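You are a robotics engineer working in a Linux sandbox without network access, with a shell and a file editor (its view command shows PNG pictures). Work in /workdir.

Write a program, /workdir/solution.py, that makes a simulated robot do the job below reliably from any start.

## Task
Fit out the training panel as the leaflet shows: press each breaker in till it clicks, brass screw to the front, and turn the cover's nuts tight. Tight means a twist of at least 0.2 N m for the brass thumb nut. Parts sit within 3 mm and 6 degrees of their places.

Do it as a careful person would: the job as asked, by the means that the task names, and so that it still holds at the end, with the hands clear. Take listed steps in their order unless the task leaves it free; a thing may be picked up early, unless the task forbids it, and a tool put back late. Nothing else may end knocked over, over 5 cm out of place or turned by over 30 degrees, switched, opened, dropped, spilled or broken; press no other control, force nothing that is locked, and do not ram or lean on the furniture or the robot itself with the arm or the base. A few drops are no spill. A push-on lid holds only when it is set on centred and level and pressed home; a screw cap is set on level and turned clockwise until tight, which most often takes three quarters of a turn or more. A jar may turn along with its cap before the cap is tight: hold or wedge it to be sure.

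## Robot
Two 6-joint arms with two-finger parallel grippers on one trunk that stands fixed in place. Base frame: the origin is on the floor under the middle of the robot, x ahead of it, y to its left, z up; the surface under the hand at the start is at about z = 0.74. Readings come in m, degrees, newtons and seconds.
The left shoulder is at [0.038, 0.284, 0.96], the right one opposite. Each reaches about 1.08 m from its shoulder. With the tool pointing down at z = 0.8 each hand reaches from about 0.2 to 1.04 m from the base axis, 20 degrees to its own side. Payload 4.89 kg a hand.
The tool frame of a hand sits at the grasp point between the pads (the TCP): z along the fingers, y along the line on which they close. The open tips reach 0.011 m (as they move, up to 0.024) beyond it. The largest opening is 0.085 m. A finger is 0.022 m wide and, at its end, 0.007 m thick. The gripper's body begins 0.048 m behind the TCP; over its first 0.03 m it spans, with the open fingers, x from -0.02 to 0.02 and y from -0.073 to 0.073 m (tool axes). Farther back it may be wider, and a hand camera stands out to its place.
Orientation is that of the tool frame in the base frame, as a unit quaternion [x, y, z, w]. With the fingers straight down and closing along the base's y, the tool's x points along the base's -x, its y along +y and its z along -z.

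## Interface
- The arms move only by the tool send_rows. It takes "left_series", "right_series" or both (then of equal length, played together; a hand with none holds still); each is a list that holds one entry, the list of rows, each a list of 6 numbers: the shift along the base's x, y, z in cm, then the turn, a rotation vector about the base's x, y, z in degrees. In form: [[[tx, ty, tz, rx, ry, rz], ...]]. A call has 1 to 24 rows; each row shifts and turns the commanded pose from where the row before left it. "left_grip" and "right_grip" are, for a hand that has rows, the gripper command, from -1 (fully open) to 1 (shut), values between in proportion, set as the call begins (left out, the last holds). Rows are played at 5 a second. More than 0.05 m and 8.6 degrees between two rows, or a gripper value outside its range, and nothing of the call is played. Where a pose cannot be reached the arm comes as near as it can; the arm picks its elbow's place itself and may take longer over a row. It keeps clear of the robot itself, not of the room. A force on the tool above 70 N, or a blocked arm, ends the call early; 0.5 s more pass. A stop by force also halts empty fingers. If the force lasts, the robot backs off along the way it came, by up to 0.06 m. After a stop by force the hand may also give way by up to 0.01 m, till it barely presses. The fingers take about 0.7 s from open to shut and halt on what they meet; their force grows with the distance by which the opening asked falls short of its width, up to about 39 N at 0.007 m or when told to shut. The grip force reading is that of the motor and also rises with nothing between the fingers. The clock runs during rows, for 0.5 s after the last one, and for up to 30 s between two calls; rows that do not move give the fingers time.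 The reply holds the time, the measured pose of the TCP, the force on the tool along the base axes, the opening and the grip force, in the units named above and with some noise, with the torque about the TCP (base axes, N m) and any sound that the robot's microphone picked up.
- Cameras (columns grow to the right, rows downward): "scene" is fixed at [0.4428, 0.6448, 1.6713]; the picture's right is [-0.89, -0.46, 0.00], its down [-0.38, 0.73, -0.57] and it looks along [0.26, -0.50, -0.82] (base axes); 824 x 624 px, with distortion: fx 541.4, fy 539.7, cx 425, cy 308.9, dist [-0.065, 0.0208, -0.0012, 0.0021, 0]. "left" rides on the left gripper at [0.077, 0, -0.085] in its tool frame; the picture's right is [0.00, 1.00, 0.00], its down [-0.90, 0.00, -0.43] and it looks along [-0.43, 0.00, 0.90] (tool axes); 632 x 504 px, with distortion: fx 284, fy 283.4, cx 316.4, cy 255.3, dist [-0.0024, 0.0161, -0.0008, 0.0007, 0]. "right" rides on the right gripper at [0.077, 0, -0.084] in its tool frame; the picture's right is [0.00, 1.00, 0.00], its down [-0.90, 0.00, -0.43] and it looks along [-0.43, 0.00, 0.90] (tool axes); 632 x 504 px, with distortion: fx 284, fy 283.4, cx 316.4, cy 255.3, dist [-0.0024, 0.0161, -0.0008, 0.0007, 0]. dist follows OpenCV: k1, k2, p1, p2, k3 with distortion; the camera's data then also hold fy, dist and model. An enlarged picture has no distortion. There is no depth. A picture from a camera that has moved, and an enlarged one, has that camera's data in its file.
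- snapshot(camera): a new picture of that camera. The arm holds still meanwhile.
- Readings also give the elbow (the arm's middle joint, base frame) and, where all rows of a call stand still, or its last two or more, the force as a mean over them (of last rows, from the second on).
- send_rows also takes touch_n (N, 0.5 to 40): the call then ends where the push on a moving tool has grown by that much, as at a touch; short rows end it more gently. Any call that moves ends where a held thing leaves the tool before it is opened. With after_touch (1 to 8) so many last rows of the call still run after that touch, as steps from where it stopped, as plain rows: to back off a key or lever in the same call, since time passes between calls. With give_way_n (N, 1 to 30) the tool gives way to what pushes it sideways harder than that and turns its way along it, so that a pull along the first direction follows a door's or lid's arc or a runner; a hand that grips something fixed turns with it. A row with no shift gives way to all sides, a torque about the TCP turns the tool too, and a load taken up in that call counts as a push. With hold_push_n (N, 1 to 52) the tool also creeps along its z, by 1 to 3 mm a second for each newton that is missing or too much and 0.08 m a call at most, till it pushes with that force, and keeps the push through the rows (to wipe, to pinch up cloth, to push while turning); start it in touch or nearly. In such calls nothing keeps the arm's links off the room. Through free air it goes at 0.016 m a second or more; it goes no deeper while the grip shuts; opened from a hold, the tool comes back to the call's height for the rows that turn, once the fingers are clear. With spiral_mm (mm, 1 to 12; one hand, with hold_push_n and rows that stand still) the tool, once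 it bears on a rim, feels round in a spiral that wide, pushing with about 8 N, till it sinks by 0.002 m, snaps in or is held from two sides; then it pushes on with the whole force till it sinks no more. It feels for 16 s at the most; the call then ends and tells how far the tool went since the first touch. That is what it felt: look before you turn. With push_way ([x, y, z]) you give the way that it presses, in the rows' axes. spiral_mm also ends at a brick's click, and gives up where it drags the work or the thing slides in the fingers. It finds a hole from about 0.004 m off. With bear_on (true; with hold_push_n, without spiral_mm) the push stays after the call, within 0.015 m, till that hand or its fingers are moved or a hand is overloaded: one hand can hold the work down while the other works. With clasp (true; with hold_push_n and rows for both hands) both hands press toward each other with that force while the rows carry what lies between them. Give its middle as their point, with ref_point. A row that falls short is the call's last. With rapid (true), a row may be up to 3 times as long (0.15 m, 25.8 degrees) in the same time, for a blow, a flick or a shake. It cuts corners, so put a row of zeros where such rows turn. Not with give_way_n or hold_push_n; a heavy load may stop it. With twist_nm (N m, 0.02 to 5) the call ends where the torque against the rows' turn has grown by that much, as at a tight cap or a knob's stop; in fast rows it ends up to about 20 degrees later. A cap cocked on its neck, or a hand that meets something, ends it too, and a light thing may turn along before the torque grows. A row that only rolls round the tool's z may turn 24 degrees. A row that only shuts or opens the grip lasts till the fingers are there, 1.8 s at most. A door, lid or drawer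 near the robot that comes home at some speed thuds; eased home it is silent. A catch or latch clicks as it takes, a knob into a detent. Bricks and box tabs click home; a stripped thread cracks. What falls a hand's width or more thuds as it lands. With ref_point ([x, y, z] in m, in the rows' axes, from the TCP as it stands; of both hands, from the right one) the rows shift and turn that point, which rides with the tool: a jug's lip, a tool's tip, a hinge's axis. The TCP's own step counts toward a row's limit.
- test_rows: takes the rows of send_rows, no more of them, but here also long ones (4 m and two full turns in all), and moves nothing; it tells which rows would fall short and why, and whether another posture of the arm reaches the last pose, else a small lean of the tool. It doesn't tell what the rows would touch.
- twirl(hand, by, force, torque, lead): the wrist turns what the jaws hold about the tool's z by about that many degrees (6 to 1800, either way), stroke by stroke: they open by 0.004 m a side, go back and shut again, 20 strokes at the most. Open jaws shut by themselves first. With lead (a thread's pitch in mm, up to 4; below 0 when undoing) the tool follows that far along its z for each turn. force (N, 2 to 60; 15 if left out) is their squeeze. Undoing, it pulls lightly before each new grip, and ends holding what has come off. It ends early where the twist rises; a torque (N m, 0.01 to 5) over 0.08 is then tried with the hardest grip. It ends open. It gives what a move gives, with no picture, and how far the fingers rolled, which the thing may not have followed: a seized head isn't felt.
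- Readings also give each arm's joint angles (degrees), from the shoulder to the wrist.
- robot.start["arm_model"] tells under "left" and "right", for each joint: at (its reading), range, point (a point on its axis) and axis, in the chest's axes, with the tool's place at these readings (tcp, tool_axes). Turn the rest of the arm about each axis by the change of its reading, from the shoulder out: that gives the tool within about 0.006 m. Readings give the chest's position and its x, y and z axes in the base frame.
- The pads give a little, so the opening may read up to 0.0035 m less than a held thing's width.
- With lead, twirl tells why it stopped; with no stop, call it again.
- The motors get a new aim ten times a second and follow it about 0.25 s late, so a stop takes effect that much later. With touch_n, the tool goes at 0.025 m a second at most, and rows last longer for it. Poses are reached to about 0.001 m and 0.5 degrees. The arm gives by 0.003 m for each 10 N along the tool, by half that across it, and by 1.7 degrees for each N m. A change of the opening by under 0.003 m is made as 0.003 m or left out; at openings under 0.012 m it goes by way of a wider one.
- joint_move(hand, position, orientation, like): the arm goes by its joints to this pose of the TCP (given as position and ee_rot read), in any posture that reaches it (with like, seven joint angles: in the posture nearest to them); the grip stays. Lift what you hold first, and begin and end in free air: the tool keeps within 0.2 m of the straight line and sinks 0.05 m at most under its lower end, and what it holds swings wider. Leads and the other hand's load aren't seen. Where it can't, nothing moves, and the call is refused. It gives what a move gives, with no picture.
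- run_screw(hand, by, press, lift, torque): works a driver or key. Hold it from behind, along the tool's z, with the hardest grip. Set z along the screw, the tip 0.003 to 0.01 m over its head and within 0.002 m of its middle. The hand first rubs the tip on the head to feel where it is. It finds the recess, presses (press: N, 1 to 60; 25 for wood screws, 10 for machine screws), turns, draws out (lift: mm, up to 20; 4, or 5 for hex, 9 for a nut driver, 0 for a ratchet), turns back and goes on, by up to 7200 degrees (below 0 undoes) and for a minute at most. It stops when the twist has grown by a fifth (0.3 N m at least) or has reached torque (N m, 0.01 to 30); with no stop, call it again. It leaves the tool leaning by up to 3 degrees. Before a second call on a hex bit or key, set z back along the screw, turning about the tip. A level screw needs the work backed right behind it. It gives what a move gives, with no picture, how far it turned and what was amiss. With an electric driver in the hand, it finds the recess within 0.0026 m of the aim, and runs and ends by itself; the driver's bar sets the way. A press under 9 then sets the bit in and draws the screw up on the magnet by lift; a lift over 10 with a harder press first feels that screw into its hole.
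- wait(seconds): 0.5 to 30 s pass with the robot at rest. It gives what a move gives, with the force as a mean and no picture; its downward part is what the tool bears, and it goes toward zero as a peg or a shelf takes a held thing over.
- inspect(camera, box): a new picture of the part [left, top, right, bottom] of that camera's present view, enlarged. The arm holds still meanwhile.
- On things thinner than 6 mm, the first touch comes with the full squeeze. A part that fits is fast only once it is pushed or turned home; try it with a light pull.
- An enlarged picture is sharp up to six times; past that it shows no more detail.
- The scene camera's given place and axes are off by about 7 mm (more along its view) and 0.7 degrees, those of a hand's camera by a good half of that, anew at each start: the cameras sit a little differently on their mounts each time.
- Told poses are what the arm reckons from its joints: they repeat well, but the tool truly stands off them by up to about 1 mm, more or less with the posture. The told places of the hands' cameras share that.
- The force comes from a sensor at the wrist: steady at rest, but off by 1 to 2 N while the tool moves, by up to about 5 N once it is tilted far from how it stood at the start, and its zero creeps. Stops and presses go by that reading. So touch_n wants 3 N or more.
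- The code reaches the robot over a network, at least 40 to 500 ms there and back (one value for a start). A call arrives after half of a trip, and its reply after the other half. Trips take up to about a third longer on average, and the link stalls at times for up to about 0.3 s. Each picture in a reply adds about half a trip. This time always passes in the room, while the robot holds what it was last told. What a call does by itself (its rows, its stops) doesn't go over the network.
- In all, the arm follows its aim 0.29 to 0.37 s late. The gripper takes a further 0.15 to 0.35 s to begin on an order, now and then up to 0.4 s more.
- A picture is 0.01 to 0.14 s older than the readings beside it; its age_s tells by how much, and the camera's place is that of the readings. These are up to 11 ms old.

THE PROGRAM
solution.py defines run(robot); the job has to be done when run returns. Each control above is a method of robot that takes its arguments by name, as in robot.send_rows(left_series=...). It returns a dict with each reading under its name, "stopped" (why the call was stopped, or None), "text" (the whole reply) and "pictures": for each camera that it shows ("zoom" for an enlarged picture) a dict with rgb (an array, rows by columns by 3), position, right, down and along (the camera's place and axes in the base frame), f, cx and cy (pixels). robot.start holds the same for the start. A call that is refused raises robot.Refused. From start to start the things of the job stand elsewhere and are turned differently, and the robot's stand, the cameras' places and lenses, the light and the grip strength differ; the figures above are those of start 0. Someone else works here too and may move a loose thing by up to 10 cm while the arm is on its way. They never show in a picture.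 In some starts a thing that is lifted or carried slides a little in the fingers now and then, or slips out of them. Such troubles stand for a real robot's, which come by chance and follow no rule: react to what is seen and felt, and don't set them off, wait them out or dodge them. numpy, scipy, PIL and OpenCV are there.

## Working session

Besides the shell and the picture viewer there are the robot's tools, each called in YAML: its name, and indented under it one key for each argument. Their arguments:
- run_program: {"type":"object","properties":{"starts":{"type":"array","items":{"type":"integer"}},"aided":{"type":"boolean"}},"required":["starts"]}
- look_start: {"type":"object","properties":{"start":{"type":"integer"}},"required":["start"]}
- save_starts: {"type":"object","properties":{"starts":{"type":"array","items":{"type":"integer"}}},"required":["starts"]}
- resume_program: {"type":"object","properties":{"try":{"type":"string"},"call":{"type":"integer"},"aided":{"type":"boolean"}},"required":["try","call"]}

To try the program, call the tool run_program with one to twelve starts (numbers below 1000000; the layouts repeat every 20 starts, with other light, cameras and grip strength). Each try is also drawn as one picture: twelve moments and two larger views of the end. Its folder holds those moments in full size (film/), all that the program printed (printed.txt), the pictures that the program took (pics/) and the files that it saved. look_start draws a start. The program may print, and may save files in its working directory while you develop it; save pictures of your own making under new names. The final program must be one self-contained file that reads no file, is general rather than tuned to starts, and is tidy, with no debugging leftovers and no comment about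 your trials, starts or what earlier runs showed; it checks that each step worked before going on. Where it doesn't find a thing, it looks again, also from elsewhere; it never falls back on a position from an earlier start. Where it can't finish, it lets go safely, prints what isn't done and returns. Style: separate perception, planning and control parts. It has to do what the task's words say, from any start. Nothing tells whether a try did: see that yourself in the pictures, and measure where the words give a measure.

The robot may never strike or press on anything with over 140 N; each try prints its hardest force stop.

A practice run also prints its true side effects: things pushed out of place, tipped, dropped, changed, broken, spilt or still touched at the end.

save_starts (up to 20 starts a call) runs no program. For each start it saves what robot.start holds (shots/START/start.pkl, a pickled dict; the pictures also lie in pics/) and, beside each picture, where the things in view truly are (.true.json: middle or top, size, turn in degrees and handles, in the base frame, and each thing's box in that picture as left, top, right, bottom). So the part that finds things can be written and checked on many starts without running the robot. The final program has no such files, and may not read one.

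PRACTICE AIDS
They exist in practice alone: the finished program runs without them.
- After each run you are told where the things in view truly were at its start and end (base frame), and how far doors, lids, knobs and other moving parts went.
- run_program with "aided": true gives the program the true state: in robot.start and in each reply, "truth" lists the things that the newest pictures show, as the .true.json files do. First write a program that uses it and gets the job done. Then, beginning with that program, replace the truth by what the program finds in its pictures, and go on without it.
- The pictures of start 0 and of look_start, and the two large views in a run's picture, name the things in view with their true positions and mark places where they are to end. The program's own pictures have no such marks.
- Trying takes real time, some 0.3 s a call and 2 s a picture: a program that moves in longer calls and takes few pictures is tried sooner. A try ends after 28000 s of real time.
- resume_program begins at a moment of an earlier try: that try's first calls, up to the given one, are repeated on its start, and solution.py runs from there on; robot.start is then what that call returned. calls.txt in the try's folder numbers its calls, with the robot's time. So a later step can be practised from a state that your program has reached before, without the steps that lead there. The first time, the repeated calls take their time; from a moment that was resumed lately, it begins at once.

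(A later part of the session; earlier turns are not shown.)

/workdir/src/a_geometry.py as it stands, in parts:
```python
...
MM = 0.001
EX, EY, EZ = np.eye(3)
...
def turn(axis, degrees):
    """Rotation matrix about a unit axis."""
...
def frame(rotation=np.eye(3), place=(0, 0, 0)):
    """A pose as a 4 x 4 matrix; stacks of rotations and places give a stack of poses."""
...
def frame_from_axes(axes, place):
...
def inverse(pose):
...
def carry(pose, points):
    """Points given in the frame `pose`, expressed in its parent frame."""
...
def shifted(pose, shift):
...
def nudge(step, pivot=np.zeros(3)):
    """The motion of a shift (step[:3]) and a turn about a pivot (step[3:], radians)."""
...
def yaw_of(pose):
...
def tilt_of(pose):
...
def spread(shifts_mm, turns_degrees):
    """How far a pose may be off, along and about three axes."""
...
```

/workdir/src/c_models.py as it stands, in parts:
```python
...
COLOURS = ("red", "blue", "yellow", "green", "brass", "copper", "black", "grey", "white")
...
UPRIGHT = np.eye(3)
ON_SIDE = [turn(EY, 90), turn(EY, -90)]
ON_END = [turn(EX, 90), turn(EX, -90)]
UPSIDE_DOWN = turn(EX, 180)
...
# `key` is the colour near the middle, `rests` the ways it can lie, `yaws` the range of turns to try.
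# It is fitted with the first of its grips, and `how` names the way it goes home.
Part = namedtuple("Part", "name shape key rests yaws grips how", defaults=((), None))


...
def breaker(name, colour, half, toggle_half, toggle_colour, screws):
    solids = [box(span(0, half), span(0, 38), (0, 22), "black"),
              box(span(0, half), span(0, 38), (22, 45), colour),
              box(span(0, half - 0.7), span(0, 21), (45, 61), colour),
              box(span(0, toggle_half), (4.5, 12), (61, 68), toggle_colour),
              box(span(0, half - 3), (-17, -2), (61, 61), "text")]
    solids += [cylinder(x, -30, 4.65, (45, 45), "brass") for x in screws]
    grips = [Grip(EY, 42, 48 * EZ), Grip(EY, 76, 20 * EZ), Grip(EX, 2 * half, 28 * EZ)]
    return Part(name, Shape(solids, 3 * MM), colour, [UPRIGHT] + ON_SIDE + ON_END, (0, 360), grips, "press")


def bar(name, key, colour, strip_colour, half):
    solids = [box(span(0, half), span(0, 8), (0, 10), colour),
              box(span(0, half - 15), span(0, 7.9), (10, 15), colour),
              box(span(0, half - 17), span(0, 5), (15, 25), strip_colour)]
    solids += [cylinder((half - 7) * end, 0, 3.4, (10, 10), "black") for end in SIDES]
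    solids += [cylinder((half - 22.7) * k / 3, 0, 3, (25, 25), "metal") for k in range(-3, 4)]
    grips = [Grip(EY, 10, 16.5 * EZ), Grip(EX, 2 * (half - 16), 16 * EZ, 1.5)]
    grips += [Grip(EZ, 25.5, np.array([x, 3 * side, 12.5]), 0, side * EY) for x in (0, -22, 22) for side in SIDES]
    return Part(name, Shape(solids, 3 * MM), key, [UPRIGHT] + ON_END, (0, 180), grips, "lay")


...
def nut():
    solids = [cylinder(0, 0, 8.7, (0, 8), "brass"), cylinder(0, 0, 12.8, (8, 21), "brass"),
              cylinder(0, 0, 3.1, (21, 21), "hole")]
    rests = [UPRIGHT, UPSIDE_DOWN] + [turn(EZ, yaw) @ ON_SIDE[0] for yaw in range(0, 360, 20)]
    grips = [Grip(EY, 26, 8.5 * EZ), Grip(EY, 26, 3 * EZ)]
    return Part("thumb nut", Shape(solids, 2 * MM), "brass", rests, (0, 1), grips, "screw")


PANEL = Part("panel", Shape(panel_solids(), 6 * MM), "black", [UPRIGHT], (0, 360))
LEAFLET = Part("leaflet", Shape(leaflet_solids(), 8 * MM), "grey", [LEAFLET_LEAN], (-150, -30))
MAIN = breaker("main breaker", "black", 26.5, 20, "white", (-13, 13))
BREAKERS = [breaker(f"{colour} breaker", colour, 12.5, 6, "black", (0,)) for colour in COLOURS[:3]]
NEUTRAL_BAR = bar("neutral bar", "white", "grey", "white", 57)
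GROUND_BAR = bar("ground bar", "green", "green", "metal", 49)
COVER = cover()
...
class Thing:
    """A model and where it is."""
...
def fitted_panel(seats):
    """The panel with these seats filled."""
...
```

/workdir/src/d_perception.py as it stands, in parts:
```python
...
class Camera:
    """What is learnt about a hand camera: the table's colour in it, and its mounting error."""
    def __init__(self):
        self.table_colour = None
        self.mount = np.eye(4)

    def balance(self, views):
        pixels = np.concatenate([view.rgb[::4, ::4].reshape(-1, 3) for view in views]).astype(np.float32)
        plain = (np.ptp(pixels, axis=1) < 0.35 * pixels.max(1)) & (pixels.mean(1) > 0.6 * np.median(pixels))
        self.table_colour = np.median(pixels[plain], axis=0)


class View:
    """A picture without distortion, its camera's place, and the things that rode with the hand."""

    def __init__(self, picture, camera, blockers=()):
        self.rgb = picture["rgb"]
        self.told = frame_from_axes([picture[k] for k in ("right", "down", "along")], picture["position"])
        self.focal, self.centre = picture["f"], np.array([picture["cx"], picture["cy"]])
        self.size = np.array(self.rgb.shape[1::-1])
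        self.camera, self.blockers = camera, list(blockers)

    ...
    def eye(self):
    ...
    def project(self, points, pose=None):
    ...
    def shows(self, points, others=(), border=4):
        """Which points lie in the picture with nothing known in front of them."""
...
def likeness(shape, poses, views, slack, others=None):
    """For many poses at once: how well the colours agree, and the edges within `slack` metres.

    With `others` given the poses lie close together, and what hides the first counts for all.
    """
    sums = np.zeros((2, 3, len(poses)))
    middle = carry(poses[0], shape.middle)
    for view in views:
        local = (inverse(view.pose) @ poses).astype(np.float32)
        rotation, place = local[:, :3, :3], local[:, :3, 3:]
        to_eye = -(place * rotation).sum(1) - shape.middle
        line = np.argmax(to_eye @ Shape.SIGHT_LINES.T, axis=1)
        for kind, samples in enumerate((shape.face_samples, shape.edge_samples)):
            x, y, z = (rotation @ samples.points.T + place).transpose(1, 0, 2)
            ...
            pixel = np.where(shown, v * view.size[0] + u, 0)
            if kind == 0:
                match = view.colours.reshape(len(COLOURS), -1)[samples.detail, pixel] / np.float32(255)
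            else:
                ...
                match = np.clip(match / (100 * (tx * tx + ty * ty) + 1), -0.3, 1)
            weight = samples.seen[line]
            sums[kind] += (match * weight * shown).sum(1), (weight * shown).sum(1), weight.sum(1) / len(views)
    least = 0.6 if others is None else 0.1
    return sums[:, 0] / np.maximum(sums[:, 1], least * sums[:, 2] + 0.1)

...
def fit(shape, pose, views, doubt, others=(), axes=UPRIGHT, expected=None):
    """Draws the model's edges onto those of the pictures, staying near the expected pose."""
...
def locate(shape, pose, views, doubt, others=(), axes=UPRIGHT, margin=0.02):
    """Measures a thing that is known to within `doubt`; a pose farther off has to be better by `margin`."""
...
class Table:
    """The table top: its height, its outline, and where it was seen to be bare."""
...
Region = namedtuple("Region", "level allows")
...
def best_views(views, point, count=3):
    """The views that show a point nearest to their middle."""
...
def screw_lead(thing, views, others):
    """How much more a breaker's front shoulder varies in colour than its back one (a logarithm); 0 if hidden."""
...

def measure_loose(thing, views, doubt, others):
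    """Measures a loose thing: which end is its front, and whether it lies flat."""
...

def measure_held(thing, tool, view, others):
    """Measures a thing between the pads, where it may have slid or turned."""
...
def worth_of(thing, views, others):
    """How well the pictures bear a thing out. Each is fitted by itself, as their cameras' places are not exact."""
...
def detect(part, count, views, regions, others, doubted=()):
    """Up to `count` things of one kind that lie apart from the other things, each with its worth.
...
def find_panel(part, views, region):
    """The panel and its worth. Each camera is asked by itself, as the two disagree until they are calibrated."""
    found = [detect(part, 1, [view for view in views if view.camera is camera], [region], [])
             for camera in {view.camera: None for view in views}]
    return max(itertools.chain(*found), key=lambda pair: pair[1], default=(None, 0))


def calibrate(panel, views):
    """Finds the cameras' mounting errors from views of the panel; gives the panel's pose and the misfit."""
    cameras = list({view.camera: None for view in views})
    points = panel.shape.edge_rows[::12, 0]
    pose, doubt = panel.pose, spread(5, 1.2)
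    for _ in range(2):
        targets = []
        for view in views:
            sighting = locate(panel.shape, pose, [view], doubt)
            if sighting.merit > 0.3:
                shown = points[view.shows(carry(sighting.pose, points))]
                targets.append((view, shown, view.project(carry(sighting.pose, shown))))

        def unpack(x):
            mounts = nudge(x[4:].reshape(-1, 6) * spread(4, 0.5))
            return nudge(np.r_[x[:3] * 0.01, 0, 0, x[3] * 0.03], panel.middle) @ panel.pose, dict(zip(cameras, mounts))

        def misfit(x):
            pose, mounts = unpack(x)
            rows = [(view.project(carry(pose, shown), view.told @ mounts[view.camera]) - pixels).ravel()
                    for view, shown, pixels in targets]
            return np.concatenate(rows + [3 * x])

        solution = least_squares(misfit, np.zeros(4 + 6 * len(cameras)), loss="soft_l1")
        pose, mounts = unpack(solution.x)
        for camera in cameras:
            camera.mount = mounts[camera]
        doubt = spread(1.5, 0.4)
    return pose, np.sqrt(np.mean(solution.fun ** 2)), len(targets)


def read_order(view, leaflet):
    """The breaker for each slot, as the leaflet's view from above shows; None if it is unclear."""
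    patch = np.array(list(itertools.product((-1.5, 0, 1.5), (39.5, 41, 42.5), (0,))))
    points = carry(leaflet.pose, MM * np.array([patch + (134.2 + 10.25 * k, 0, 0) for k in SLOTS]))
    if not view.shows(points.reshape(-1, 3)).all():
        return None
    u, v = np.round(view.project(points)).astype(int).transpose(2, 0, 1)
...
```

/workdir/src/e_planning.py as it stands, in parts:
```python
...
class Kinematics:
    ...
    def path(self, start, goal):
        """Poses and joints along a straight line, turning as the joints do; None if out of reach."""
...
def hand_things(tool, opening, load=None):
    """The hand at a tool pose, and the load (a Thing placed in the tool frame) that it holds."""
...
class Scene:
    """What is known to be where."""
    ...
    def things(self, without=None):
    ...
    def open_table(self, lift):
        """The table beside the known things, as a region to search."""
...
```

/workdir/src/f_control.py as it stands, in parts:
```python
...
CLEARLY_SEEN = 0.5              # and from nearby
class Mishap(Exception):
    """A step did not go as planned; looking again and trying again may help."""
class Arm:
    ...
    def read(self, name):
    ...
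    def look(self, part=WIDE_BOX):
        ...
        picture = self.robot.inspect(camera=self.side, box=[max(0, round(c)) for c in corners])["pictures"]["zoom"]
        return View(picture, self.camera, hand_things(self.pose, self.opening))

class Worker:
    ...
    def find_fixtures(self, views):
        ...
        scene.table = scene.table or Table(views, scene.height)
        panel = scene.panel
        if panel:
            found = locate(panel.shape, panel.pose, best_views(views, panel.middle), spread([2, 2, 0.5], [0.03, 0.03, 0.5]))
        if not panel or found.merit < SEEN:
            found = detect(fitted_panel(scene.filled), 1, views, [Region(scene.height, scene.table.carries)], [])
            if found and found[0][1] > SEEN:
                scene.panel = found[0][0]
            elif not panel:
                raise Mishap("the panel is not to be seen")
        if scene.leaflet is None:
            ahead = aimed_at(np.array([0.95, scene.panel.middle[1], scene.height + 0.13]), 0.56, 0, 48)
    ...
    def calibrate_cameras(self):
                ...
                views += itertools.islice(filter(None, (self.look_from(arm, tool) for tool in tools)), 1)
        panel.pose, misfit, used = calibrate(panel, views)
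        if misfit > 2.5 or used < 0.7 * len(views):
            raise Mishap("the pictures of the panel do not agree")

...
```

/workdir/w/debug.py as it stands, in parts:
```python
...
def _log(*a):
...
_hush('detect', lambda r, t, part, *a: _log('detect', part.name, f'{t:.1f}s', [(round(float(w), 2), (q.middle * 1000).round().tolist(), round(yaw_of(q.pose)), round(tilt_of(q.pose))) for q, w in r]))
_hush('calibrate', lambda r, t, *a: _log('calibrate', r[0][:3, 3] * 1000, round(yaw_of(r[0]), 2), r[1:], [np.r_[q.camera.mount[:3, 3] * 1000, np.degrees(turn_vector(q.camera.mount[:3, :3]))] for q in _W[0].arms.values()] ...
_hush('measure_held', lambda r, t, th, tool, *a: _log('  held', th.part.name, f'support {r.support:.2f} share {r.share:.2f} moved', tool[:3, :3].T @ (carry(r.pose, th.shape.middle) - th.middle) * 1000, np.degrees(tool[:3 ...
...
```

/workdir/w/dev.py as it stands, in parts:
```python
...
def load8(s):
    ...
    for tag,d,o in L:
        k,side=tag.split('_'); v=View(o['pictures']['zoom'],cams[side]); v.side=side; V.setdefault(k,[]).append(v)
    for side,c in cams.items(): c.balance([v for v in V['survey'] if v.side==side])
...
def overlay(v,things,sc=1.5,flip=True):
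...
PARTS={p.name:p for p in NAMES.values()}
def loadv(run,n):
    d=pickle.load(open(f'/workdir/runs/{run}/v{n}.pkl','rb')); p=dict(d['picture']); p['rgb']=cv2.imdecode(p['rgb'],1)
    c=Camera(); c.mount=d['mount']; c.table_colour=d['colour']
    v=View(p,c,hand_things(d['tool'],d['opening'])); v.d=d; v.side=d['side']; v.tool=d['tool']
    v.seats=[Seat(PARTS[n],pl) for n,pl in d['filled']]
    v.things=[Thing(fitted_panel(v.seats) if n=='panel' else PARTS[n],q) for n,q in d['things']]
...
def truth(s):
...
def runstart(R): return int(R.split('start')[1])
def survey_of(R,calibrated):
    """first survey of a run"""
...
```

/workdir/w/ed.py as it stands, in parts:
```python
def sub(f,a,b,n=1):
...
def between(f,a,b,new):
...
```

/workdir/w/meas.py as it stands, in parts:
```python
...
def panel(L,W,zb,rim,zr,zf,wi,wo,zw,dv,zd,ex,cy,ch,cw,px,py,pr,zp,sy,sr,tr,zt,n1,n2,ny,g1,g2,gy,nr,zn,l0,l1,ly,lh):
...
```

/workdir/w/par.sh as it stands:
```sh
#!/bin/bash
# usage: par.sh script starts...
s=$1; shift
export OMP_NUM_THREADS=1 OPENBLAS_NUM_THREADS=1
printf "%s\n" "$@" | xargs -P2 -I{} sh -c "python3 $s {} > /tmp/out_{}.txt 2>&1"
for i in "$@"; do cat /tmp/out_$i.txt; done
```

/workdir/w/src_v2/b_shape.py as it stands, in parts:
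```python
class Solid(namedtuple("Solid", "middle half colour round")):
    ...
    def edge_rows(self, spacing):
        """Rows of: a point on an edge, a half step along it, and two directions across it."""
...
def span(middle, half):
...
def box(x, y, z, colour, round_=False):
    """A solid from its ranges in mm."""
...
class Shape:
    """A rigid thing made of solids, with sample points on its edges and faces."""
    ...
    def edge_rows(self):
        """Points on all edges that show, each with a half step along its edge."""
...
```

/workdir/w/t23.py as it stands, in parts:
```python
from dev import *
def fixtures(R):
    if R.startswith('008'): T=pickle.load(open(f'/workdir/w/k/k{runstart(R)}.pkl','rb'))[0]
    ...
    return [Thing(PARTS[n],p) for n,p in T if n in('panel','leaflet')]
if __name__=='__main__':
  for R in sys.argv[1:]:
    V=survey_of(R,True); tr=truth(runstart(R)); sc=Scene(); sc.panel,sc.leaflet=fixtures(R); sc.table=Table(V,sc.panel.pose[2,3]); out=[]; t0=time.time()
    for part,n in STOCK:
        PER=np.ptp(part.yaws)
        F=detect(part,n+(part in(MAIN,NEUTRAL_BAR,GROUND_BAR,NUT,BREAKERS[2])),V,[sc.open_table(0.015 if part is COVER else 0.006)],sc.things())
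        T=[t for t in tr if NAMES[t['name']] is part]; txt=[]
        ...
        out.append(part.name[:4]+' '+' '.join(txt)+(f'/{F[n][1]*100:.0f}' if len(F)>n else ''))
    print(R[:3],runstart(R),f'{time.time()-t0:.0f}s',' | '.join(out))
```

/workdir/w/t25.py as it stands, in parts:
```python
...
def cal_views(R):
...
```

```bash
cd /workdir/w; cat > t28.py <<'E'
from t25 import *
for R in sys.argv[1:]:
    V,S,cams=cal_views(R); P,L=fixtures(R); pts=P.shape.edge_rows[::12,0]; T=[]
    for v in V:
        s=locate(P.shape,P.pose,[v],spread(3,1.2))
        if s.merit>0.5 and s.share>0.4:
            sh=pts[v.shows(carry(s.pose,pts))]; T.append((v,sh,v.project(carry(s.pose,sh))))
    H=[]; n=0
    for l in open(f'/workdir/runs/{R}/log.txt'):
        if ' view ' in l: n=int(l.split()[-1])
        if '  held' in l and 'cover' not in l: H.append(n)
    for side in('left','right'):
      TT=[t for t in T if t[0].side==side]
      nom=np.mean([(inverse(v.told)@v.tool)[:3,3] for v,_,_ in TT],0)
      def told(v,kind): return frame(v.told[:3,:3],v.tool[:3,3]-v.told[:3,:3]@nom) if kind=='tool' else v.told
      def run(kind):
        def res(x):
            pose=nudge(np.r_[x[:3]*0.01,0,0,x[3]*0.03],P.middle)@P.pose
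            return np.concatenate([(v.project(carry(pose,sh),told(v,kind)@nudge(x[4:]*spread(4,0.5)))-px).ravel() for v,sh,px in TT]+[3*x])
        return nudge(least_squares(res,np.zeros(10),loss='soft_l1').x[4:]*spread(4,0.5))
      M={k:run(k) for k in('cam','tool')}; M['old']=cams[side].mount; Y={k:[] for k in M}
      for n in H:
        v=loadv(R,n)
        if v.side!=side or not v.load: continue
        s=measure_held(v.load,v.tool,v,v.things); s=fit(v.load.shape,s.pose,[v],spread([2.5,3,2.5],[.7,3,.7]),v.things,v.tool[:3,:3])
        if s.support<0.75: continue
        rel=inverse(v.pose)@s.pose
        for k in M: Y[k].append(carry(inverse(v.tool)@told(v,k)@M[k]@rel,v.load.shape.middle)[1]*1000)
      if Y['old']: print(R,side[0],len(Y['old']),*[f'{k} {np.mean(y):.1f}+-{np.std(y):.2f}' for k,y in Y.items()],sep=' | ')
E
time ./par.sh t28.py 012_start23 012_start29 012_start34 012_start25 011_start26 011_start21 011_start30 011_start35
```

```text
012_start23 | l | 12 | cam -0.6+-0.42 | tool -0.0+-0.23 | old -1.8+-0.36
012_start23 | r | 7 | cam -0.3+-0.34 | tool 0.2+-0.08 | old 0.0+-0.29
012_start29 | l | 8 | cam -0.1+-0.32 | tool -0.2+-0.07 | old 0.7+-0.33
012_start29 | r | 6 | cam -0.1+-0.22 | tool -0.1+-0.05 | old -0.8+-0.22
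012_start34 | l | 10 | cam 0.4+-0.21 | tool 0.2+-0.06 | old 1.3+-0.20
012_start34 | r | 5 | cam 0.3+-0.42 | tool -0.1+-0.05 | old 0.3+-0.42
012_start25 | l | 19 | cam -0.3+-0.36 | tool -0.5+-0.17 | old -0.5+-0.40
012_start25 | r | 6 | cam 0.5+-0.22 | tool 0.1+-0.03 | old -0.0+-0.22
real	0m38.820s
user	1m16.054s
sys	0m0.969s
```

```bash
cd /workdir/w; cp -r ../src src_v3; cat > /tmp/e.py <<'E'
import sys; sys.path.insert(0,'/workdir/w')
from ed import *
sub('d','''        self.table_colour = None
        self.mount = np.eye(4)
''','''        self.table_colour = None
        self.lever = None
        self.mount = np.eye(4)

    def told_pose(self, picture, tool):
        """The picture's pose, its place tied to the tool's so that the arm's own errors cancel."""
        pose = frame_from_axes([picture[axis] for axis in ("right", "down", "along")], picture["position"])
        if self.lever is None:
            self.lever = carry(inverse(pose), tool[:3, 3])
        return shifted(pose, tool[:3, 3] - carry(pose, self.lever))
''')
sub('d','''    def __init__(self, picture, camera, blockers=()):
        self.rgb = picture["rgb"]
        self.told = frame_from_axes([picture[k] for k in ("right", "down", "along")], picture["position"])
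''','''    def __init__(self, picture, camera, tool, blockers):
        self.rgb = picture["rgb"]
        self.told = camera.told_pose(picture, tool)
''')
sub('f','View(picture, self.camera, hand_things(self.pose, self.opening))','View(picture, self.camera, self.pose, hand_things(self.pose, self.opening))')
between('d','def calibrate(panel, views):','def read_order','''def calibrate(panel, views):
    """Finds the cameras' mounting errors from views of the panel; gives the panel's pose, or None if they disagree.

    Each arm sees the panel a little shifted, by the error in its own reckoning.
    """
    cameras = list({view.camera: None for view in views})
    points = panel.shape.edge_rows[::12, 0]

    def unpack(x):
        own = x[4:].reshape(-1, 9)
        return (nudge(np.r_[x[:3] * 0.01, 0, 0, x[3] * 0.03], panel.middle) @ panel.pose,
                dict(zip(cameras, nudge(own[:, :6] * spread(5, 0.5)))), dict(zip(cameras, own[:, 6:] * MM)))

    def misfit(x, targets):
        pose, mounts, shifts = unpack(x)
        rows = [view.project(carry(pose, shown) + shifts[view.camera], view.told @ mounts[view.camera]) - pixels
                for view, shown, pixels in targets]
        return np.concatenate([row.ravel() for row in rows] + [3 * x])

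    pose = panel.pose
    for doubt in (spread(6, 1.2), spread(1.5, 0.4)):
        targets = []
        for view in views:
            sighting = locate(panel.shape, pose, [view], doubt)
            if sighting.merit > 0.45:
                shown = points[view.shows(carry(sighting.pose, points))]
                targets.append((view, shown, view.project(carry(sighting.pose, shown))))
        solution = least_squares(misfit, np.zeros(4 + 9 * len(cameras)), loss="soft_l1", args=(targets,))
        if len(targets) < 0.7 * len(views) or np.median(np.abs(solution.fun)) > 1.0:
            return None
        pose, mounts, _ = unpack(solution.x)
        for camera in cameras:
            camera.mount = mounts[camera]
    return pose


''')
sub('f','''        panel.pose, misfit, used = calibrate(panel, views)
        if misfit > 2.5 or used < 0.7 * len(views):
            raise''','''        panel.pose = calibrate(panel, views)
        if panel.pose is None:
            self.scene.panel = None
            raise''')
between('f','''        panel = scene.panel
        if panel:''','''        if scene.leaflet is None:''','''        panel = scene.panel
        if not panel or worth_of(panel, best_views(views, panel.middle), scene.things(panel)) < CLEARLY_SEEN:
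            found, worth = find_panel(fitted_panel(scene.filled), views, Region(scene.height, scene.table.carries))
            if worth > CLEARLY_SEEN:
                scene.panel = found
            elif not panel:
                raise Mishap("the panel is not to be seen")
''')
sub('w/dev.py',"v=View(o['pictures']['zoom'],cams[side]); v.side=side","tool=frame(Rotation.from_quat(d[side+'_ee_rot']).as_matrix(),d[side+'_position']); v=View(o['pictures']['zoom'],cams[side],tool,hand_things(tool,85)); v.tool=tool; v.side=side")
sub('w/dev.py',"def loadv(run,n):","def loadv(run,n,cams=None):")
sub('w/dev.py',"""    c=Camera(); c.mount=d['mount']; c.table_colour=d['colour']
    v=View(p,c,hand_things""","""    c=Camera(); c.mount=d['mount']; c.table_colour=d['colour']
    if cams: c=cams[d['side']]
    v=View(p,c,d['tool'],hand_things""")
between('w/dev.py','def survey_of',None,'''def first_look(R):
    """survey, calibration views, fresh cameras"""
    if R.startswith('008'):
        V,cams,tr,st=load8(runstart(R)); return V['survey'],V['cal'],cams
    L=open(f'/workdir/runs/{R}/log.txt').read().split('\\n'); n=0; ns=[]; cams={'left':Camera(),'right':Camera()}
    for l in L:
        if 'detect' in l: break
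        n+=' view ' in l
    S=[loadv(R,k,cams) for k in range(n)]
    for side,c in cams.items(): c.balance([v for v in S if v.side==side])
    last=max([i for i,l in enumerate(L) if 'calibrate' in l],default=0)
    for l in L[:last]:
        if 'detect' in l: ns=[]
        if ' view ' in l: ns.append(int(l.split()[-1]))
    return S,[loadv(R,k,cams) for k in ns],cams
def prepared(R):
    """survey views, calibrated cameras, panel, leaflet"""
    S,C,cams=first_look(R); f=f'/workdir/w/k/{R}.pkl'
    if not os.path.exists(f):
        P,w=find_panel(PANEL,S,Region(0.74,Table(S,0.74).carries)); P.pose=frame(turn(EZ,yaw_of(P.pose)),P.pose[:3,3]); pose=calibrate(P,C)
        if R.startswith('008'): T=pickle.load(open(f'/workdir/w/k/k{runstart(R)}.pkl','rb'))[0]
        else: T=loadv(R,max(int(l.split()[-1]) for l in open(f'/workdir/runs/{R}/log.txt').read().split('MOVE')[0].split('\\n') if ' view ' in l)).d['things']
        pickle.dump((pose,dict(T)['leaflet'],{k:c.mount for k,c in cams.items()}),open(f,'wb'))
    pose,leaf,mounts=pickle.load(open(f,'rb'))
    for k,m in mounts.items(): cams[k].mount=m
    return S,cams,Thing(PANEL,pose),Thing(LEAFLET,leaf)
''')
between('w/t23.py','def fixtures','if __name__','')
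sub('w/t23.py',"V=survey_of(R,True); tr=truth(runstart(R)); sc=Scene(); sc.panel,sc.leaflet=fixtures(R);","sc=Scene(); V,cams,sc.panel,sc.leaflet=prepared(R); tr=truth(runstart(R));")
sub('w/debug.py',"_log('calibrate', r[0][:3, 3] * 1000, round(yaw_of(r[0]), 2), r[1:], [","_log('calibrate', r is not None and (r[:3, 3] * 1000, round(yaw_of(r), 2)), [")
E
python3 /tmp/e.py; cat > t29.py <<'E'
from dev import *
_ls=least_squares; M=[]
def least_squares(*a,**k):
    s=_ls(*a,**k); M.append((len(k['args'][0]),round(float(np.median(np.abs(s.fun))),2))); return s
for R in sys.argv[1:]:
    V,cams,P,L=prepared(R); t=[t for t in truth(runstart(R)) if t['name']=='training panel'][0]
    print(R,M,((P.middle-t['centre'])*1000).round(1),round(tilt_of(P.pose),2))
E
time ./par.sh t29.py $(cat calibrated.txt)
```

```text
008_start0 [] [-0.1  0.5 -0.8] 0.0
008_start1 [] [ 0.1 -0.   0.2] 0.0
008_start10 [] [ 0.1 -0.9  0. ] 0.0
008_start13 [] [ 0.6 -0.2 -0.2] 0.0
008_start14 [] [-0.  -1.   0.1] 0.0
008_start15 [] [-0.7 -0.  -0.5] 0.0
008_start16 [] [-0.1  0.2 -0. ] 0.0
008_start4 [] [-0.4 -0.6  0.5] 0.0
008_start5 [] [-0.3 -0.  -0.1] 0.0
008_start6 [] [-0.4  0.  -0.5] 0.0
009_start4 [] [-0.4 -0.6  0.3] 0.0
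010_start11 [] [ 0.3  0.6 -0. ] 0.0
010_start2 [] [-0.1  0.6 -0.2] 0.0
010_start7 [] [-0.1 -0.7  0. ] 0.0
010_start8 [] [-0.5  0.8  0.2] 0.0
011_start21 [] [ 0.6 -0.2 -0.5] 0.0
011_start26 [] [-0.6  0.5 -0.7] 0.0
011_start30 [] [ 0.6 -0.6 -0.3] 0.0
011_start34 [] [ 0.9 -0.5  0.6] 0.0
011_start35 [] [ 0.2 -0.   0.4] 0.0
012_start20 [] [ 0.2 -0.7  0.2] 0.0
012_start23 [] [-0.2 -0.2 -0.6] 0.0
012_start24 [] [-0.2 -0.8 -0.1] 0.0
012_start25 [] [0.4 0.6 0.2] 0.0
012_start29 [] [-0.6 -0.3  0.3] 0.0
012_start34 [] [ 0.9 -0.5 -0.1] 0.0
real	3m34.638s
user	6m54.773s
sys	0m3.167s
```

```bash
cd /workdir/w; cat > /tmp/e.py <<'E'
import sys; sys.path.insert(0,'/workdir/w')
from ed import *
sub('d','''    found = [detect(part, 1, [view for view in views if view.camera is camera], [region], [])
             for camera in {view.camera: None for view in views}]
    return max(itertools.chain(*found), key=lambda pair: pair[1], default=(None, 0))
''','''    found = [(Thing(part, levelled(thing)), worth) for camera in {view.camera: None for view in views}
             for thing, worth in detect(part, 1, [view for view in views if view.camera is camera], [region], [])]
    return max(found, key=lambda pair: pair[1], default=(None, 0))
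''')
between('d','def measure_loose(','def measure_held','''def levelled(thing):
    """The nearest pose in which a thing rests flat."""
    up = max((rest[2] for rest in thing.part.rests), key=lambda up: up @ thing.pose[2, :3])
    axis = np.cross(thing.pose[:3, :3] @ up, EZ)
    angle = np.arcsin(min(np.linalg.norm(axis), 1))
    return nudge(np.r_[0, 0, 0, axis / np.sinc(angle / np.pi)], thing.middle) @ thing.pose


def measure_loose(thing, views, doubt, others):
    """Measures a loose thing: which way round it is, and whether it lies flat."""
    part, shape = thing.part, thing.shape
    found = locate(shape, thing.pose, views, doubt, others)
    if part.twin is not None:
        twin = fit(shape, found.pose @ part.twin, views, doubt, others)
        lead = screw_lead(Thing(part, found.pose), views, others) if part.how == "press" else 0
        found = twin if twin.merit - found.merit > 0.3 * lead else found
    level = levelled(Thing(part, found.pose))
    flat = fit(shape, level, views, doubt * (1, 1, 1, 0.01, 0.01, 1), others)
    slight = np.abs(carry(level, shape.corners) - carry(found.pose, shape.corners)).max() < 1.2 * MM
    return flat if slight or flat.merit > found.merit - 0.04 else found


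def measure_leaning(thing, view, others):
    """Measures a loose thing that may be leaning on something."""
    leans = [turn(EZ, yaw) @ EX * np.radians(lean) for yaw in range(0, 360, 45) for lean in (12, 26)]
    tried = [locate(thing.shape, nudge(np.r_[0, 0, 0, lean], thing.middle) @ thing.pose, [view], spread(4, 4), others)
             for lean in leans]
    best = max(tried, key=lambda sighting: sighting.merit)
    return measure_loose(Thing(thing.part, best.pose), [view], spread(2, 2), others)


''')
sub('c','''# It is fitted with the first of its grips, and `how` names the way it goes home.
Part = namedtuple("Part", "name shape key rests yaws grips how", defaults=((), None))''','''# It is fitted with the first of its grips, and `how` names the way it goes home.
# In the pose `twin` it looks almost the same.
Part = namedtuple("Part", "name shape key rests yaws grips how twin", defaults=((), None, None))''')
sub('c','''    return Part(name, Shape(solids, 3 * MM), colour, [UPRIGHT] + ON_SIDE + ON_END, (0, 360), grips, "press")''','''    rests = [UPRIGHT] + ON_SIDE + ON_END
    return Part(name, Shape(solids, 3 * MM), colour, rests, (0, 360), grips, "press", frame(turn(EZ, 180)))''')
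sub('c','''rests, (0, 1), grips, "screw")''','''rests, (0, 1), grips, "screw",
                frame(UPSIDE_DOWN, 29 * MM * EZ))''')
sub('w/t23.py',"""    print(R[:3]""","""    pickle.dump([(t.part.name,t.pose) for t in sc.loose],open(f'k/{R}_things.pkl','wb'))
    print(R[:3]""")
E
python3 /tmp/e.py; time ./par.sh t23.py $(cat calibrated.txt) | tee /tmp/base23b.txt
```

```text
Still running in the background as job /tmp/bash_jobs.1000/95b1529d8a85 (pid 29526).
```

```bash
cat /tmp/base23b.txt
```

```text
008 0 61s cove 92 | red  76 73 72 | blue 66 66 65 | yell 82 80/20 | main 73/30 | grou 61 | thum 87 85/28 | neut 67/21
008 1 64s cove 86 | red  74 74 73 | blue 75 68 63 | yell 80 75/30 | main 60/8 | grou 64 | thum 91 85/29 | neut 79/37
008 10 63s cove 91 | red  76 72 69 | blue 69 67 64 | yell 84 76 | main 66/21 | grou 74/18 | thum 92 90/35 | neut 75/27
008 13 52s cove 89 | red  78 76 71 | blue 89 64 59 | yell 84 78 | main 69/9 | grou 70 | thum 87 87/19 | neut 53[e13 y1 t105/0]/32
008 14 59s cove 96 | red  75 68 64 | blue 65 64 63 | yell 80 77 | main 73/30 | grou 71 | thum 88 86/17 | neut 67/27
008 15 57s cove 92 | red  81 76 70 | blue 72 58 53 | yell 85 81 | main 66/27 | grou 79 | thum 89 88/17 | neut 68/51
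008 16 55s cove 87 | red  76 75 69 | blue 65 65 60 | yell 80 77 | main 81/24 | grou 68 | thum 92 91/18 | neut 67/31
008 4 55s cove 91 | red  71 68 66 | blue 58 55 53 | yell 77 63/24 | main 61/34 | grou 61 | thum 90 79/5 | neut 72/41
008 5 53s cove 90 | red  79 76 76 | blue 76 64 64 | yell 83 72 | main 65/24 | grou 77 | thum 87 85/20 | neut 67/36
008 6 59s cove 93 | red  75 71 65 | blue 69 66 73 | yell 77 73[e8 y-155 t89/90]/23 | main 63/32 | grou 74 | thum 91 88/25 | neut 67/35
009 4 62s cove 92 | red  71 68 66 | blue 70 65 58 | yell 82 65/24 | main 66/7 | grou 42[e1 y-0 t6/14] | thum 88 82 | neut 61/39
010 11 61s cove 96 | red  68 62 61 | blue 58 56 56 | yell 64 44[e11 y-179 t91/0]/24 | main 58/22 | grou 73 | thum 90 88/19 | neut 72/41
010 2 61s cove 88 | red  73 72 65 | blue 63 66 55 | yell 82 76 | main 64/16 | grou 51 | thum 85 45/10 | neut 57/27
010 7 58s cove 93 | red  75 70 68 | blue 71 64 58 | yell 86 75/23 | main 66/11 | grou 53 | thum 88 85/14 | neut 61/44
010 8 67s cove 91 | red  67 64 61 | blue 67 64 63 | yell 78 71 | main 61/25 | grou 53 | thum 92 90/13 | neut 69/46
011 21 68s cove 91 | red  82 78 75 | blue 79 78 72 | yell 82 74/14 | main 77/17 | grou 63 | thum 93 85/17 | neut 72/37
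011 26 64s cove 88 | red  70 67 61 | blue 66 63 59 | yell 72 70/14 | main 56/28 | grou 59 | thum 87 84/32 | neut 58/22
011 30 60s cove 88 | red  76 75 72 | blue 73 67 71 | yell 87 79 | main 67/22 | grou 67 | thum 90 85/26 | neut 53[e529 y-87 t101/0]/70
011 34 89s cove 94 | red  75 69 63 | blue 57 54 53 | yell 74 70/17 | main 68/31 | grou 73 | thum 91 88/26 | neut 69/28
011 35 73s cove 92 | red  87 73 72 | blue 70 62 61 | yell 87 82 | main 70/33 | grou 68 | thum 86 84/26 | neut 64/61
012 20 81s cove 91 | red  78 73 71 | blue 64 62 62 | yell 81 75/22 | main 72 | grou 74 | thum 91 91/28 | neut 73/24
012 23 95s cove 89 | red  75 74 70 | blue 67 63 59 | yell 72 69/20 | main 69/23 | grou 55/18 | thum 87 80/30 | neut 56/40
012 24 94s cove 93 | red  68 67 64 | blue 66 62 53 | yell 79 63 | main 57/30 | grou 44[e2 y0 t8/14] | thum 89 86/32 | neut 65[e7 y1 t0/0]/47
012 25 86s cove 92 | red  74 73 62 | blue 65 72 60 | yell 80 71 | main 60/44 | grou 70 | thum 84 80/26 | neut 61/32
012 29 97s cove 91 | red  79 74 69 | blue 75 73 73 | yell 78 78 | main 68/27 | grou 60 | thum 87 87/16 | neut 63/29
012 34 94s cove 94 | red  71 70 62 | blue 56 53 58 | yell 73 68 | main 56/32 | grou 74 | thum 90 87/26 | neut 71/30
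```

```bash
cd /workdir/w; cat > t30.py <<'E'
from dev import *
part=PARTS[os.environ.get('P','neutral bar')]
for R in sys.argv[1:]:
    sc=Scene(); V,cams,sc.panel,sc.leaflet=prepared(R); sc.table=Table(V,sc.panel.pose[2,3]); t=[t for t in truth(runstart(R)) if t['name']==part.name][0]
    sc.loose=[Thing(PARTS[n],p) for n,p in pickle.load(open(f'k/{R}_things.pkl','rb')) if n!=part.name]; t0=time.time()
    F=detect(part,2,V,[sc.open_table(0.006)],sc.things()); txt=[]; ims=[]
    for th,w in F:
        e=np.linalg.norm(t['centre']-th.middle)*1000; near=best_views(V,th.middle)
        S=[fit(part.shape,th.pose,[v],spread(1.5,.3),sc.things()) for v in near]
        txt.append(f'{w:.2f} e{e:.0f} t{tilt_of(th.pose):.0f}/{t["tilt"]} '+' '.join(f'({(s.merit/(s.support+1e-6)-.2)/.8:.2f},{s.support:.2f})' for s in S if s.share>0.3))
        v=near[0]; c=(v.project(th.middle)*2).astype(int)
        for im in (cv2.resize(v.rgb[...,::-1],None,fx=2,fy=2),overlay(v,[th],2,False)):
            ims.append(cv2.getRectSubPix(im,(330,330),tuple(map(float,c))))
    print(R,f'{time.time()-t0:.0f}s',' | '.join(txt)); cv2.imwrite(f'/tmp/i_{R}.png',np.hstack(ims+[0*ims[0]]*(4-len(ims))))
E
L="011_start30 011_start35 008_start13 008_start15 012_start24"; ./par.sh t30.py $L; python3 -c "
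import cv2,numpy as np,sys
cv2.imwrite('/tmp/a.png',np.vstack([cv2.imread(f'/tmp/i_{r}.png') for r in '$L'.split()]))"
```

```text
011_start30 9s 0.53 e529 t101/0 (0.98,0.61) (0.87,0.60) (0.92,0.55) | 0.70 e1 t0/0 (0.89,0.76) (0.87,0.82)
011_start35 8s 0.64 e1 t0/0 (0.84,0.72) (0.87,0.74) (0.86,0.67) | 0.61 e487 t100/0 (0.79,0.71) (0.82,0.73) (0.76,0.76)
008_start13 17s 0.53 e13 t105/0 (0.98,0.67) (0.84,0.21) | 0.32 e607 t83/0 (0.63,0.50)
008_start15 14s 0.68 e1 t0/0 (0.93,0.72) (0.83,0.82) (0.94,0.71) | 0.51 e439 t102/0 (0.70,0.66) (0.67,0.55) (0.89,0.68)
012_start24 14s 0.65 e7 t0/0 (0.88,0.74) (0.69,0.68) | 0.47 e624 t81/0 (0.92,0.61)
```

View /tmp/a.png

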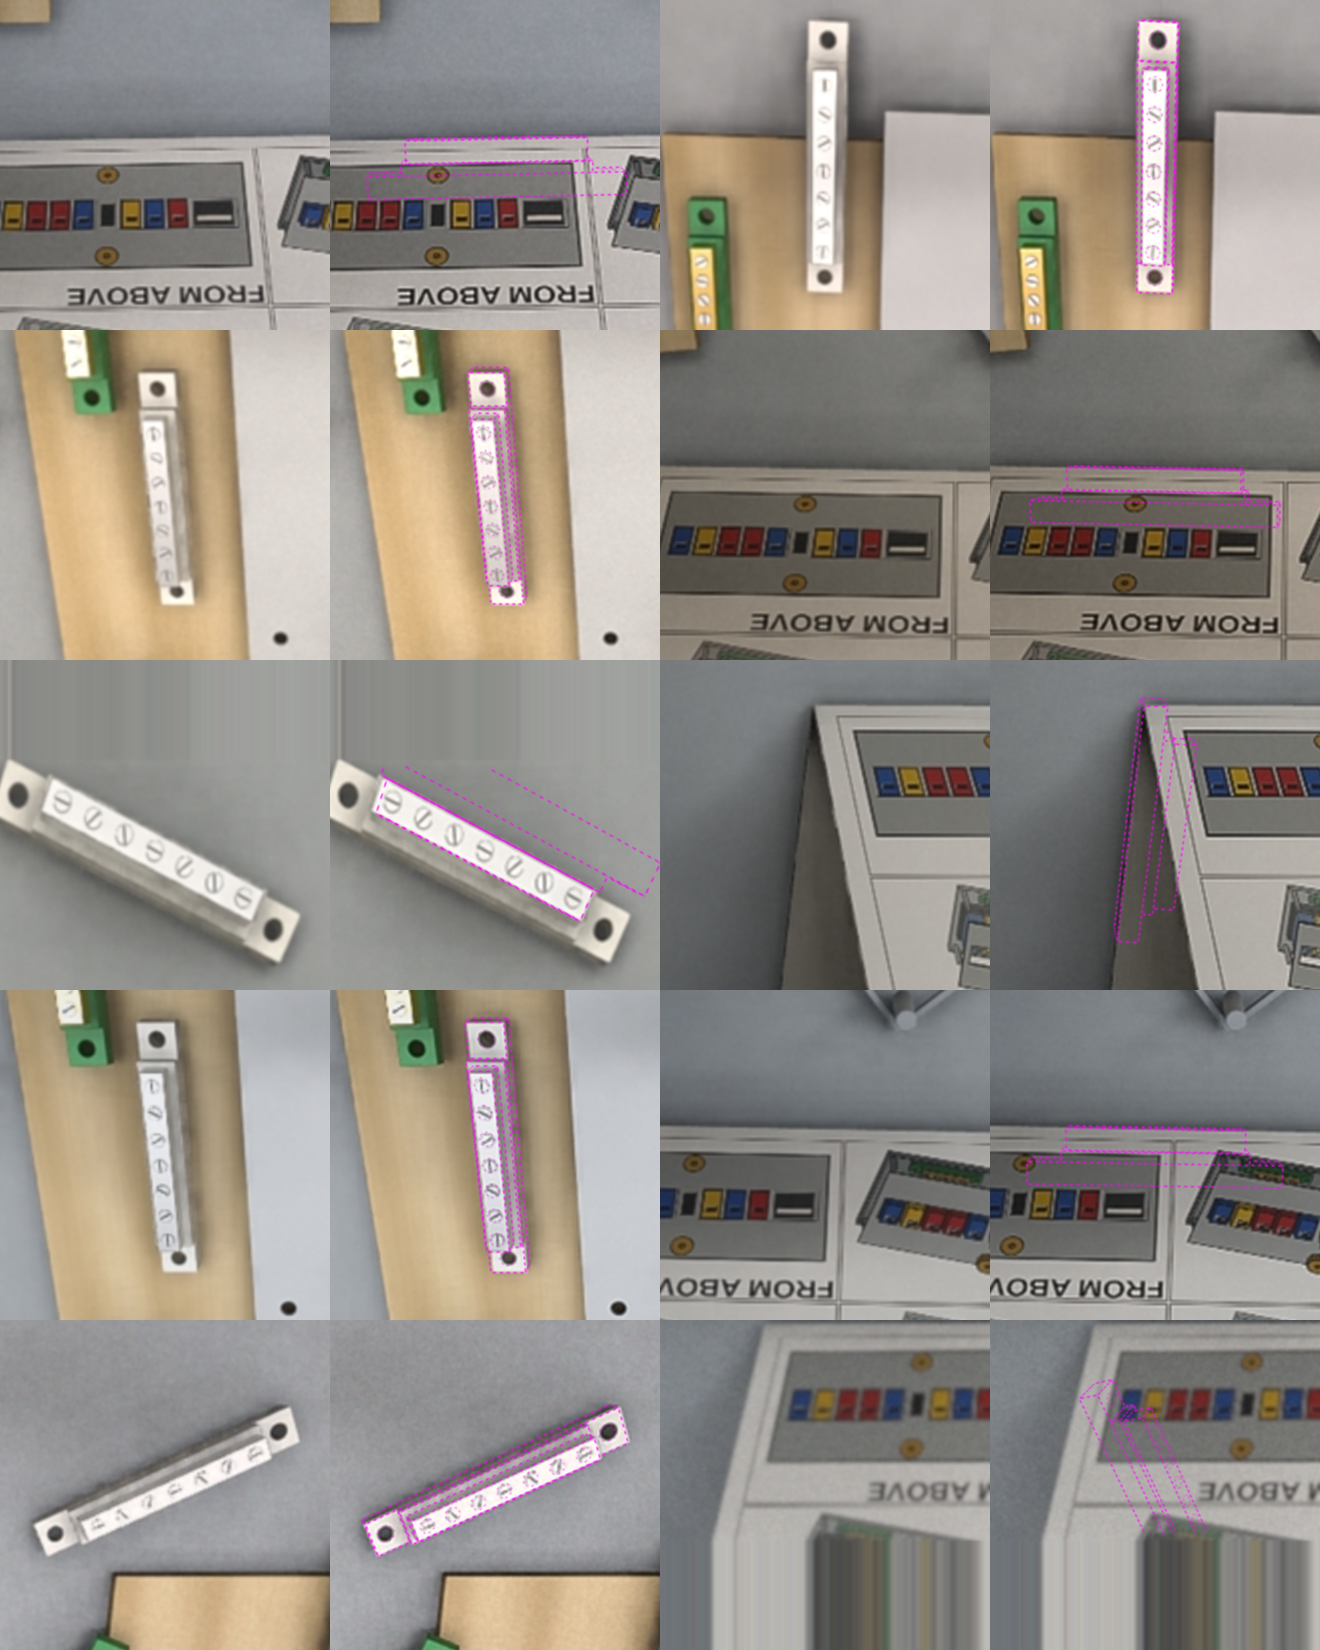

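```bash
cd /workdir/w; cat > /tmp/e.py <<'E'
import sys; sys.path.insert(0,'/workdir/w')
from ed import *
sub('d','''            if kind == 0:
                match = view.colours''','''            weight = samples.seen[line]
            if kind == 0:
                weight = weight * np.where(samples.detail == COLOURS.index("white"), 3 * samples.seen[light], 1)
                match = view.colours''')
sub('d','''            weight = samples.seen[line]
            sums''','''            sums''')
sub('d','''    middle = carry(poses[0], shape.middle)
    for view''','''    middle = carry(poses[0], shape.middle)
    light = np.argmax(poses[:, 2, :3] @ Shape.SIGHT_LINES.T, axis=1)
    for view''')
sub('d','''    With `others` given the poses''','''    A white face looks white only where the light falls on it from above.
    With `others` given the poses''')
sub('c','def bar(name, key, colour, strip_colour, half):','def bar(name, colour, strip_colour, half):')
sub('c','span(0, 7.9)','span(0, 8)')
sub('c','Shape(solids, 3 * MM), key, [UPRIGHT]','Shape(solids, 3 * MM), colour, [UPRIGHT]')
sub('c','bar("neutral bar", "white", "grey", "white", 57)','bar("neutral bar", "white", "grey", 57)')
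sub('c','bar("ground bar", "green", "green", "metal", 49)','bar("ground bar", "green", "metal", 49)')
sub('c','''MAIN = breaker(''','''LEAFLET_STAND = Part("stand", Shape([box(span(0, 215), (-10, 300), (-80, 10), "grey")], 20 * MM), None, [], ())
MAIN = breaker(''')
sub('w/t30.py','[sc.open_table(0.006)],sc.things())','[sc.open_table(0.006)],sc.things()+[Thing(LEAFLET_STAND,sc.leaflet.pose)])')
sub('w/t23.py','else 0.006)],sc.things())','else 0.006)],sc.things()+[Thing(LEAFLET_STAND,sc.leaflet.pose)])')
E
python3 /tmp/e.py; time ./par.sh t30.py $(cat calibrated.txt)
```

```text
008_start0 14s 0.66 e1 t0/0 (0.75,0.75) (0.96,0.78) (0.95,0.79) | 0.30 e385 t97/0 (0.76,0.32) (0.51,0.40) (0.64,0.61)
008_start1 18s 0.79 e0 t0/0 (0.92,0.88) (0.87,0.88) (0.92,0.93) | 0.38 e449 t90/0 (0.92,0.48) (0.66,0.31) (0.96,0.46)
008_start10 15s 0.78 e1 t0/0 (0.88,0.75) (0.98,0.95) | 0.31 e600 t103/0 (0.77,0.39) (0.78,0.37)
008_start13 19s 0.51 e2 t0/0 (0.84,0.68) (0.54,0.53) (0.81,0.81) | 0.29 e418 t103/0 (0.97,0.36) (0.70,0.38) (0.53,0.40)
008_start14 15s 0.74 e2 t0/0 (0.90,0.70) (0.94,0.87) (0.98,0.81) | 0.26 e97 t90/0 (0.76,0.34) (0.72,0.29) (0.74,0.28)
008_start15 15s 0.74 e1 t0/0 (0.92,0.76) (0.90,0.83) (0.97,0.75) | 0.26 e718 t102/0 (0.68,0.35)
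008_start16 14s 0.73 e1 t0/0 (0.91,0.78) (0.93,0.76) (0.97,0.77) | 0.29 e83 t7/0 (0.77,0.37) (0.73,0.42) (0.56,0.36)
008_start4 15s 0.67 e0 t0/0 (0.90,0.75) (0.77,0.79) | 0.23 e717 t0/0 (0.57,0.26) (0.93,0.21)
008_start5 16s 0.70 e1 t0/0 (0.90,0.76) (0.90,0.78) | 0.22 e423 t0/0 (0.35,0.26) (0.46,0.25) (0.81,0.36)
008_start6 14s 0.68 e2 t0/0 (0.92,0.68) (0.90,0.72) (0.89,0.84) | 0.26 e174 t103/0 (0.79,0.37) (0.73,0.26)
009_start4 14s 0.60 e5 t0/0 (0.93,0.80) (0.66,0.69) | 0.24 e706 t15/0 (0.60,0.37)
010_start11 16s 0.74 e1 t0/0 (0.96,0.77) (0.90,0.78) (0.95,0.77) | 0.25 e125 t11/0 (0.73,0.32) (0.58,0.41)
010_start2 17s 0.61 e1 t0/0 (0.85,0.61) (0.84,0.77) (0.97,0.52) | 0.24 e78 t102/0 (0.89,0.15) (0.96,0.30) (0.91,0.34)
010_start7 11s 0.61 e1 t0/0 (0.94,0.72) (0.81,0.70) (0.76,0.69) | 0.21 e474 t90/0 (0.93,0.24)
010_start8 17s 0.70 e2 t0/0 (0.94,0.70) (0.86,0.75) (0.87,0.81) | 0.34 e450 t84/0 (0.63,0.43) (0.76,0.34) (0.83,0.46)
011_start21 17s 0.74 e1 t0/0 (0.97,0.89) (0.76,0.83) (0.93,0.83) | 0.44 e450 t90/0 (0.86,0.49) (0.89,0.33) (0.97,0.54)
011_start26 14s 0.59 e1 t0/0 (0.91,0.56) (0.83,0.64) (0.87,0.75) | 0.25 e164 t0/0 (0.74,0.24) (0.48,0.48)
011_start30 17s 0.72 e1 t0/0 (0.85,0.75) (0.89,0.87) | 0.27 e747 t0/0 (0.51,0.32) (0.75,0.38)
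011_start34 16s 0.75 e1 t0/0 (0.98,0.65) (0.95,0.89) (0.95,0.84) | 0.25 e92 t90/0 (0.83,0.33) (0.67,0.23)
011_start35 16s 0.67 e1 t0/0 (0.88,0.73) (0.85,0.76) (0.88,0.73) | 0.25 e408 t90/0 (0.54,0.42) (1.00,0.30) (0.57,0.32)
012_start20 14s 0.72 e1 t0/0 (0.99,0.79) | 0.24 e200 t90/0 (0.50,0.25) (0.74,0.41)
012_start23 16s 0.58 e2 t0/0 (0.81,0.57) (0.85,0.73) (0.96,0.55) | 0.23 e93 t101/0 (0.57,0.33) (0.60,0.44) (0.49,0.41)
012_start24 16s 0.59 e7 t0/0 (0.94,0.79) (0.65,0.65) | 0.23 e425 t105/0 (0.48,0.36) (0.73,0.37) (0.27,0.16)
012_start25 15s 0.62 e2 t0/0 (0.84,0.66) (0.88,0.73) | 0.25 e612 t90/0 (0.55,0.34) (0.55,0.40)
012_start29 16s 0.64 e1 t0/0 (0.98,0.61) (0.85,0.69) (0.87,0.78) | 0.27 e91 t90/0 (0.65,0.32) (0.77,0.37) (0.78,0.34)
012_start34 17s 0.75 e1 t0/0 (0.97,0.63) (0.95,0.88) (0.93,0.82) | 0.25 e100 t0/0 (0.71,0.25) (0.63,0.44) (0.53,0.44)
real	3m43.482s
user	7m10.440s
sys	0m5.507s
```

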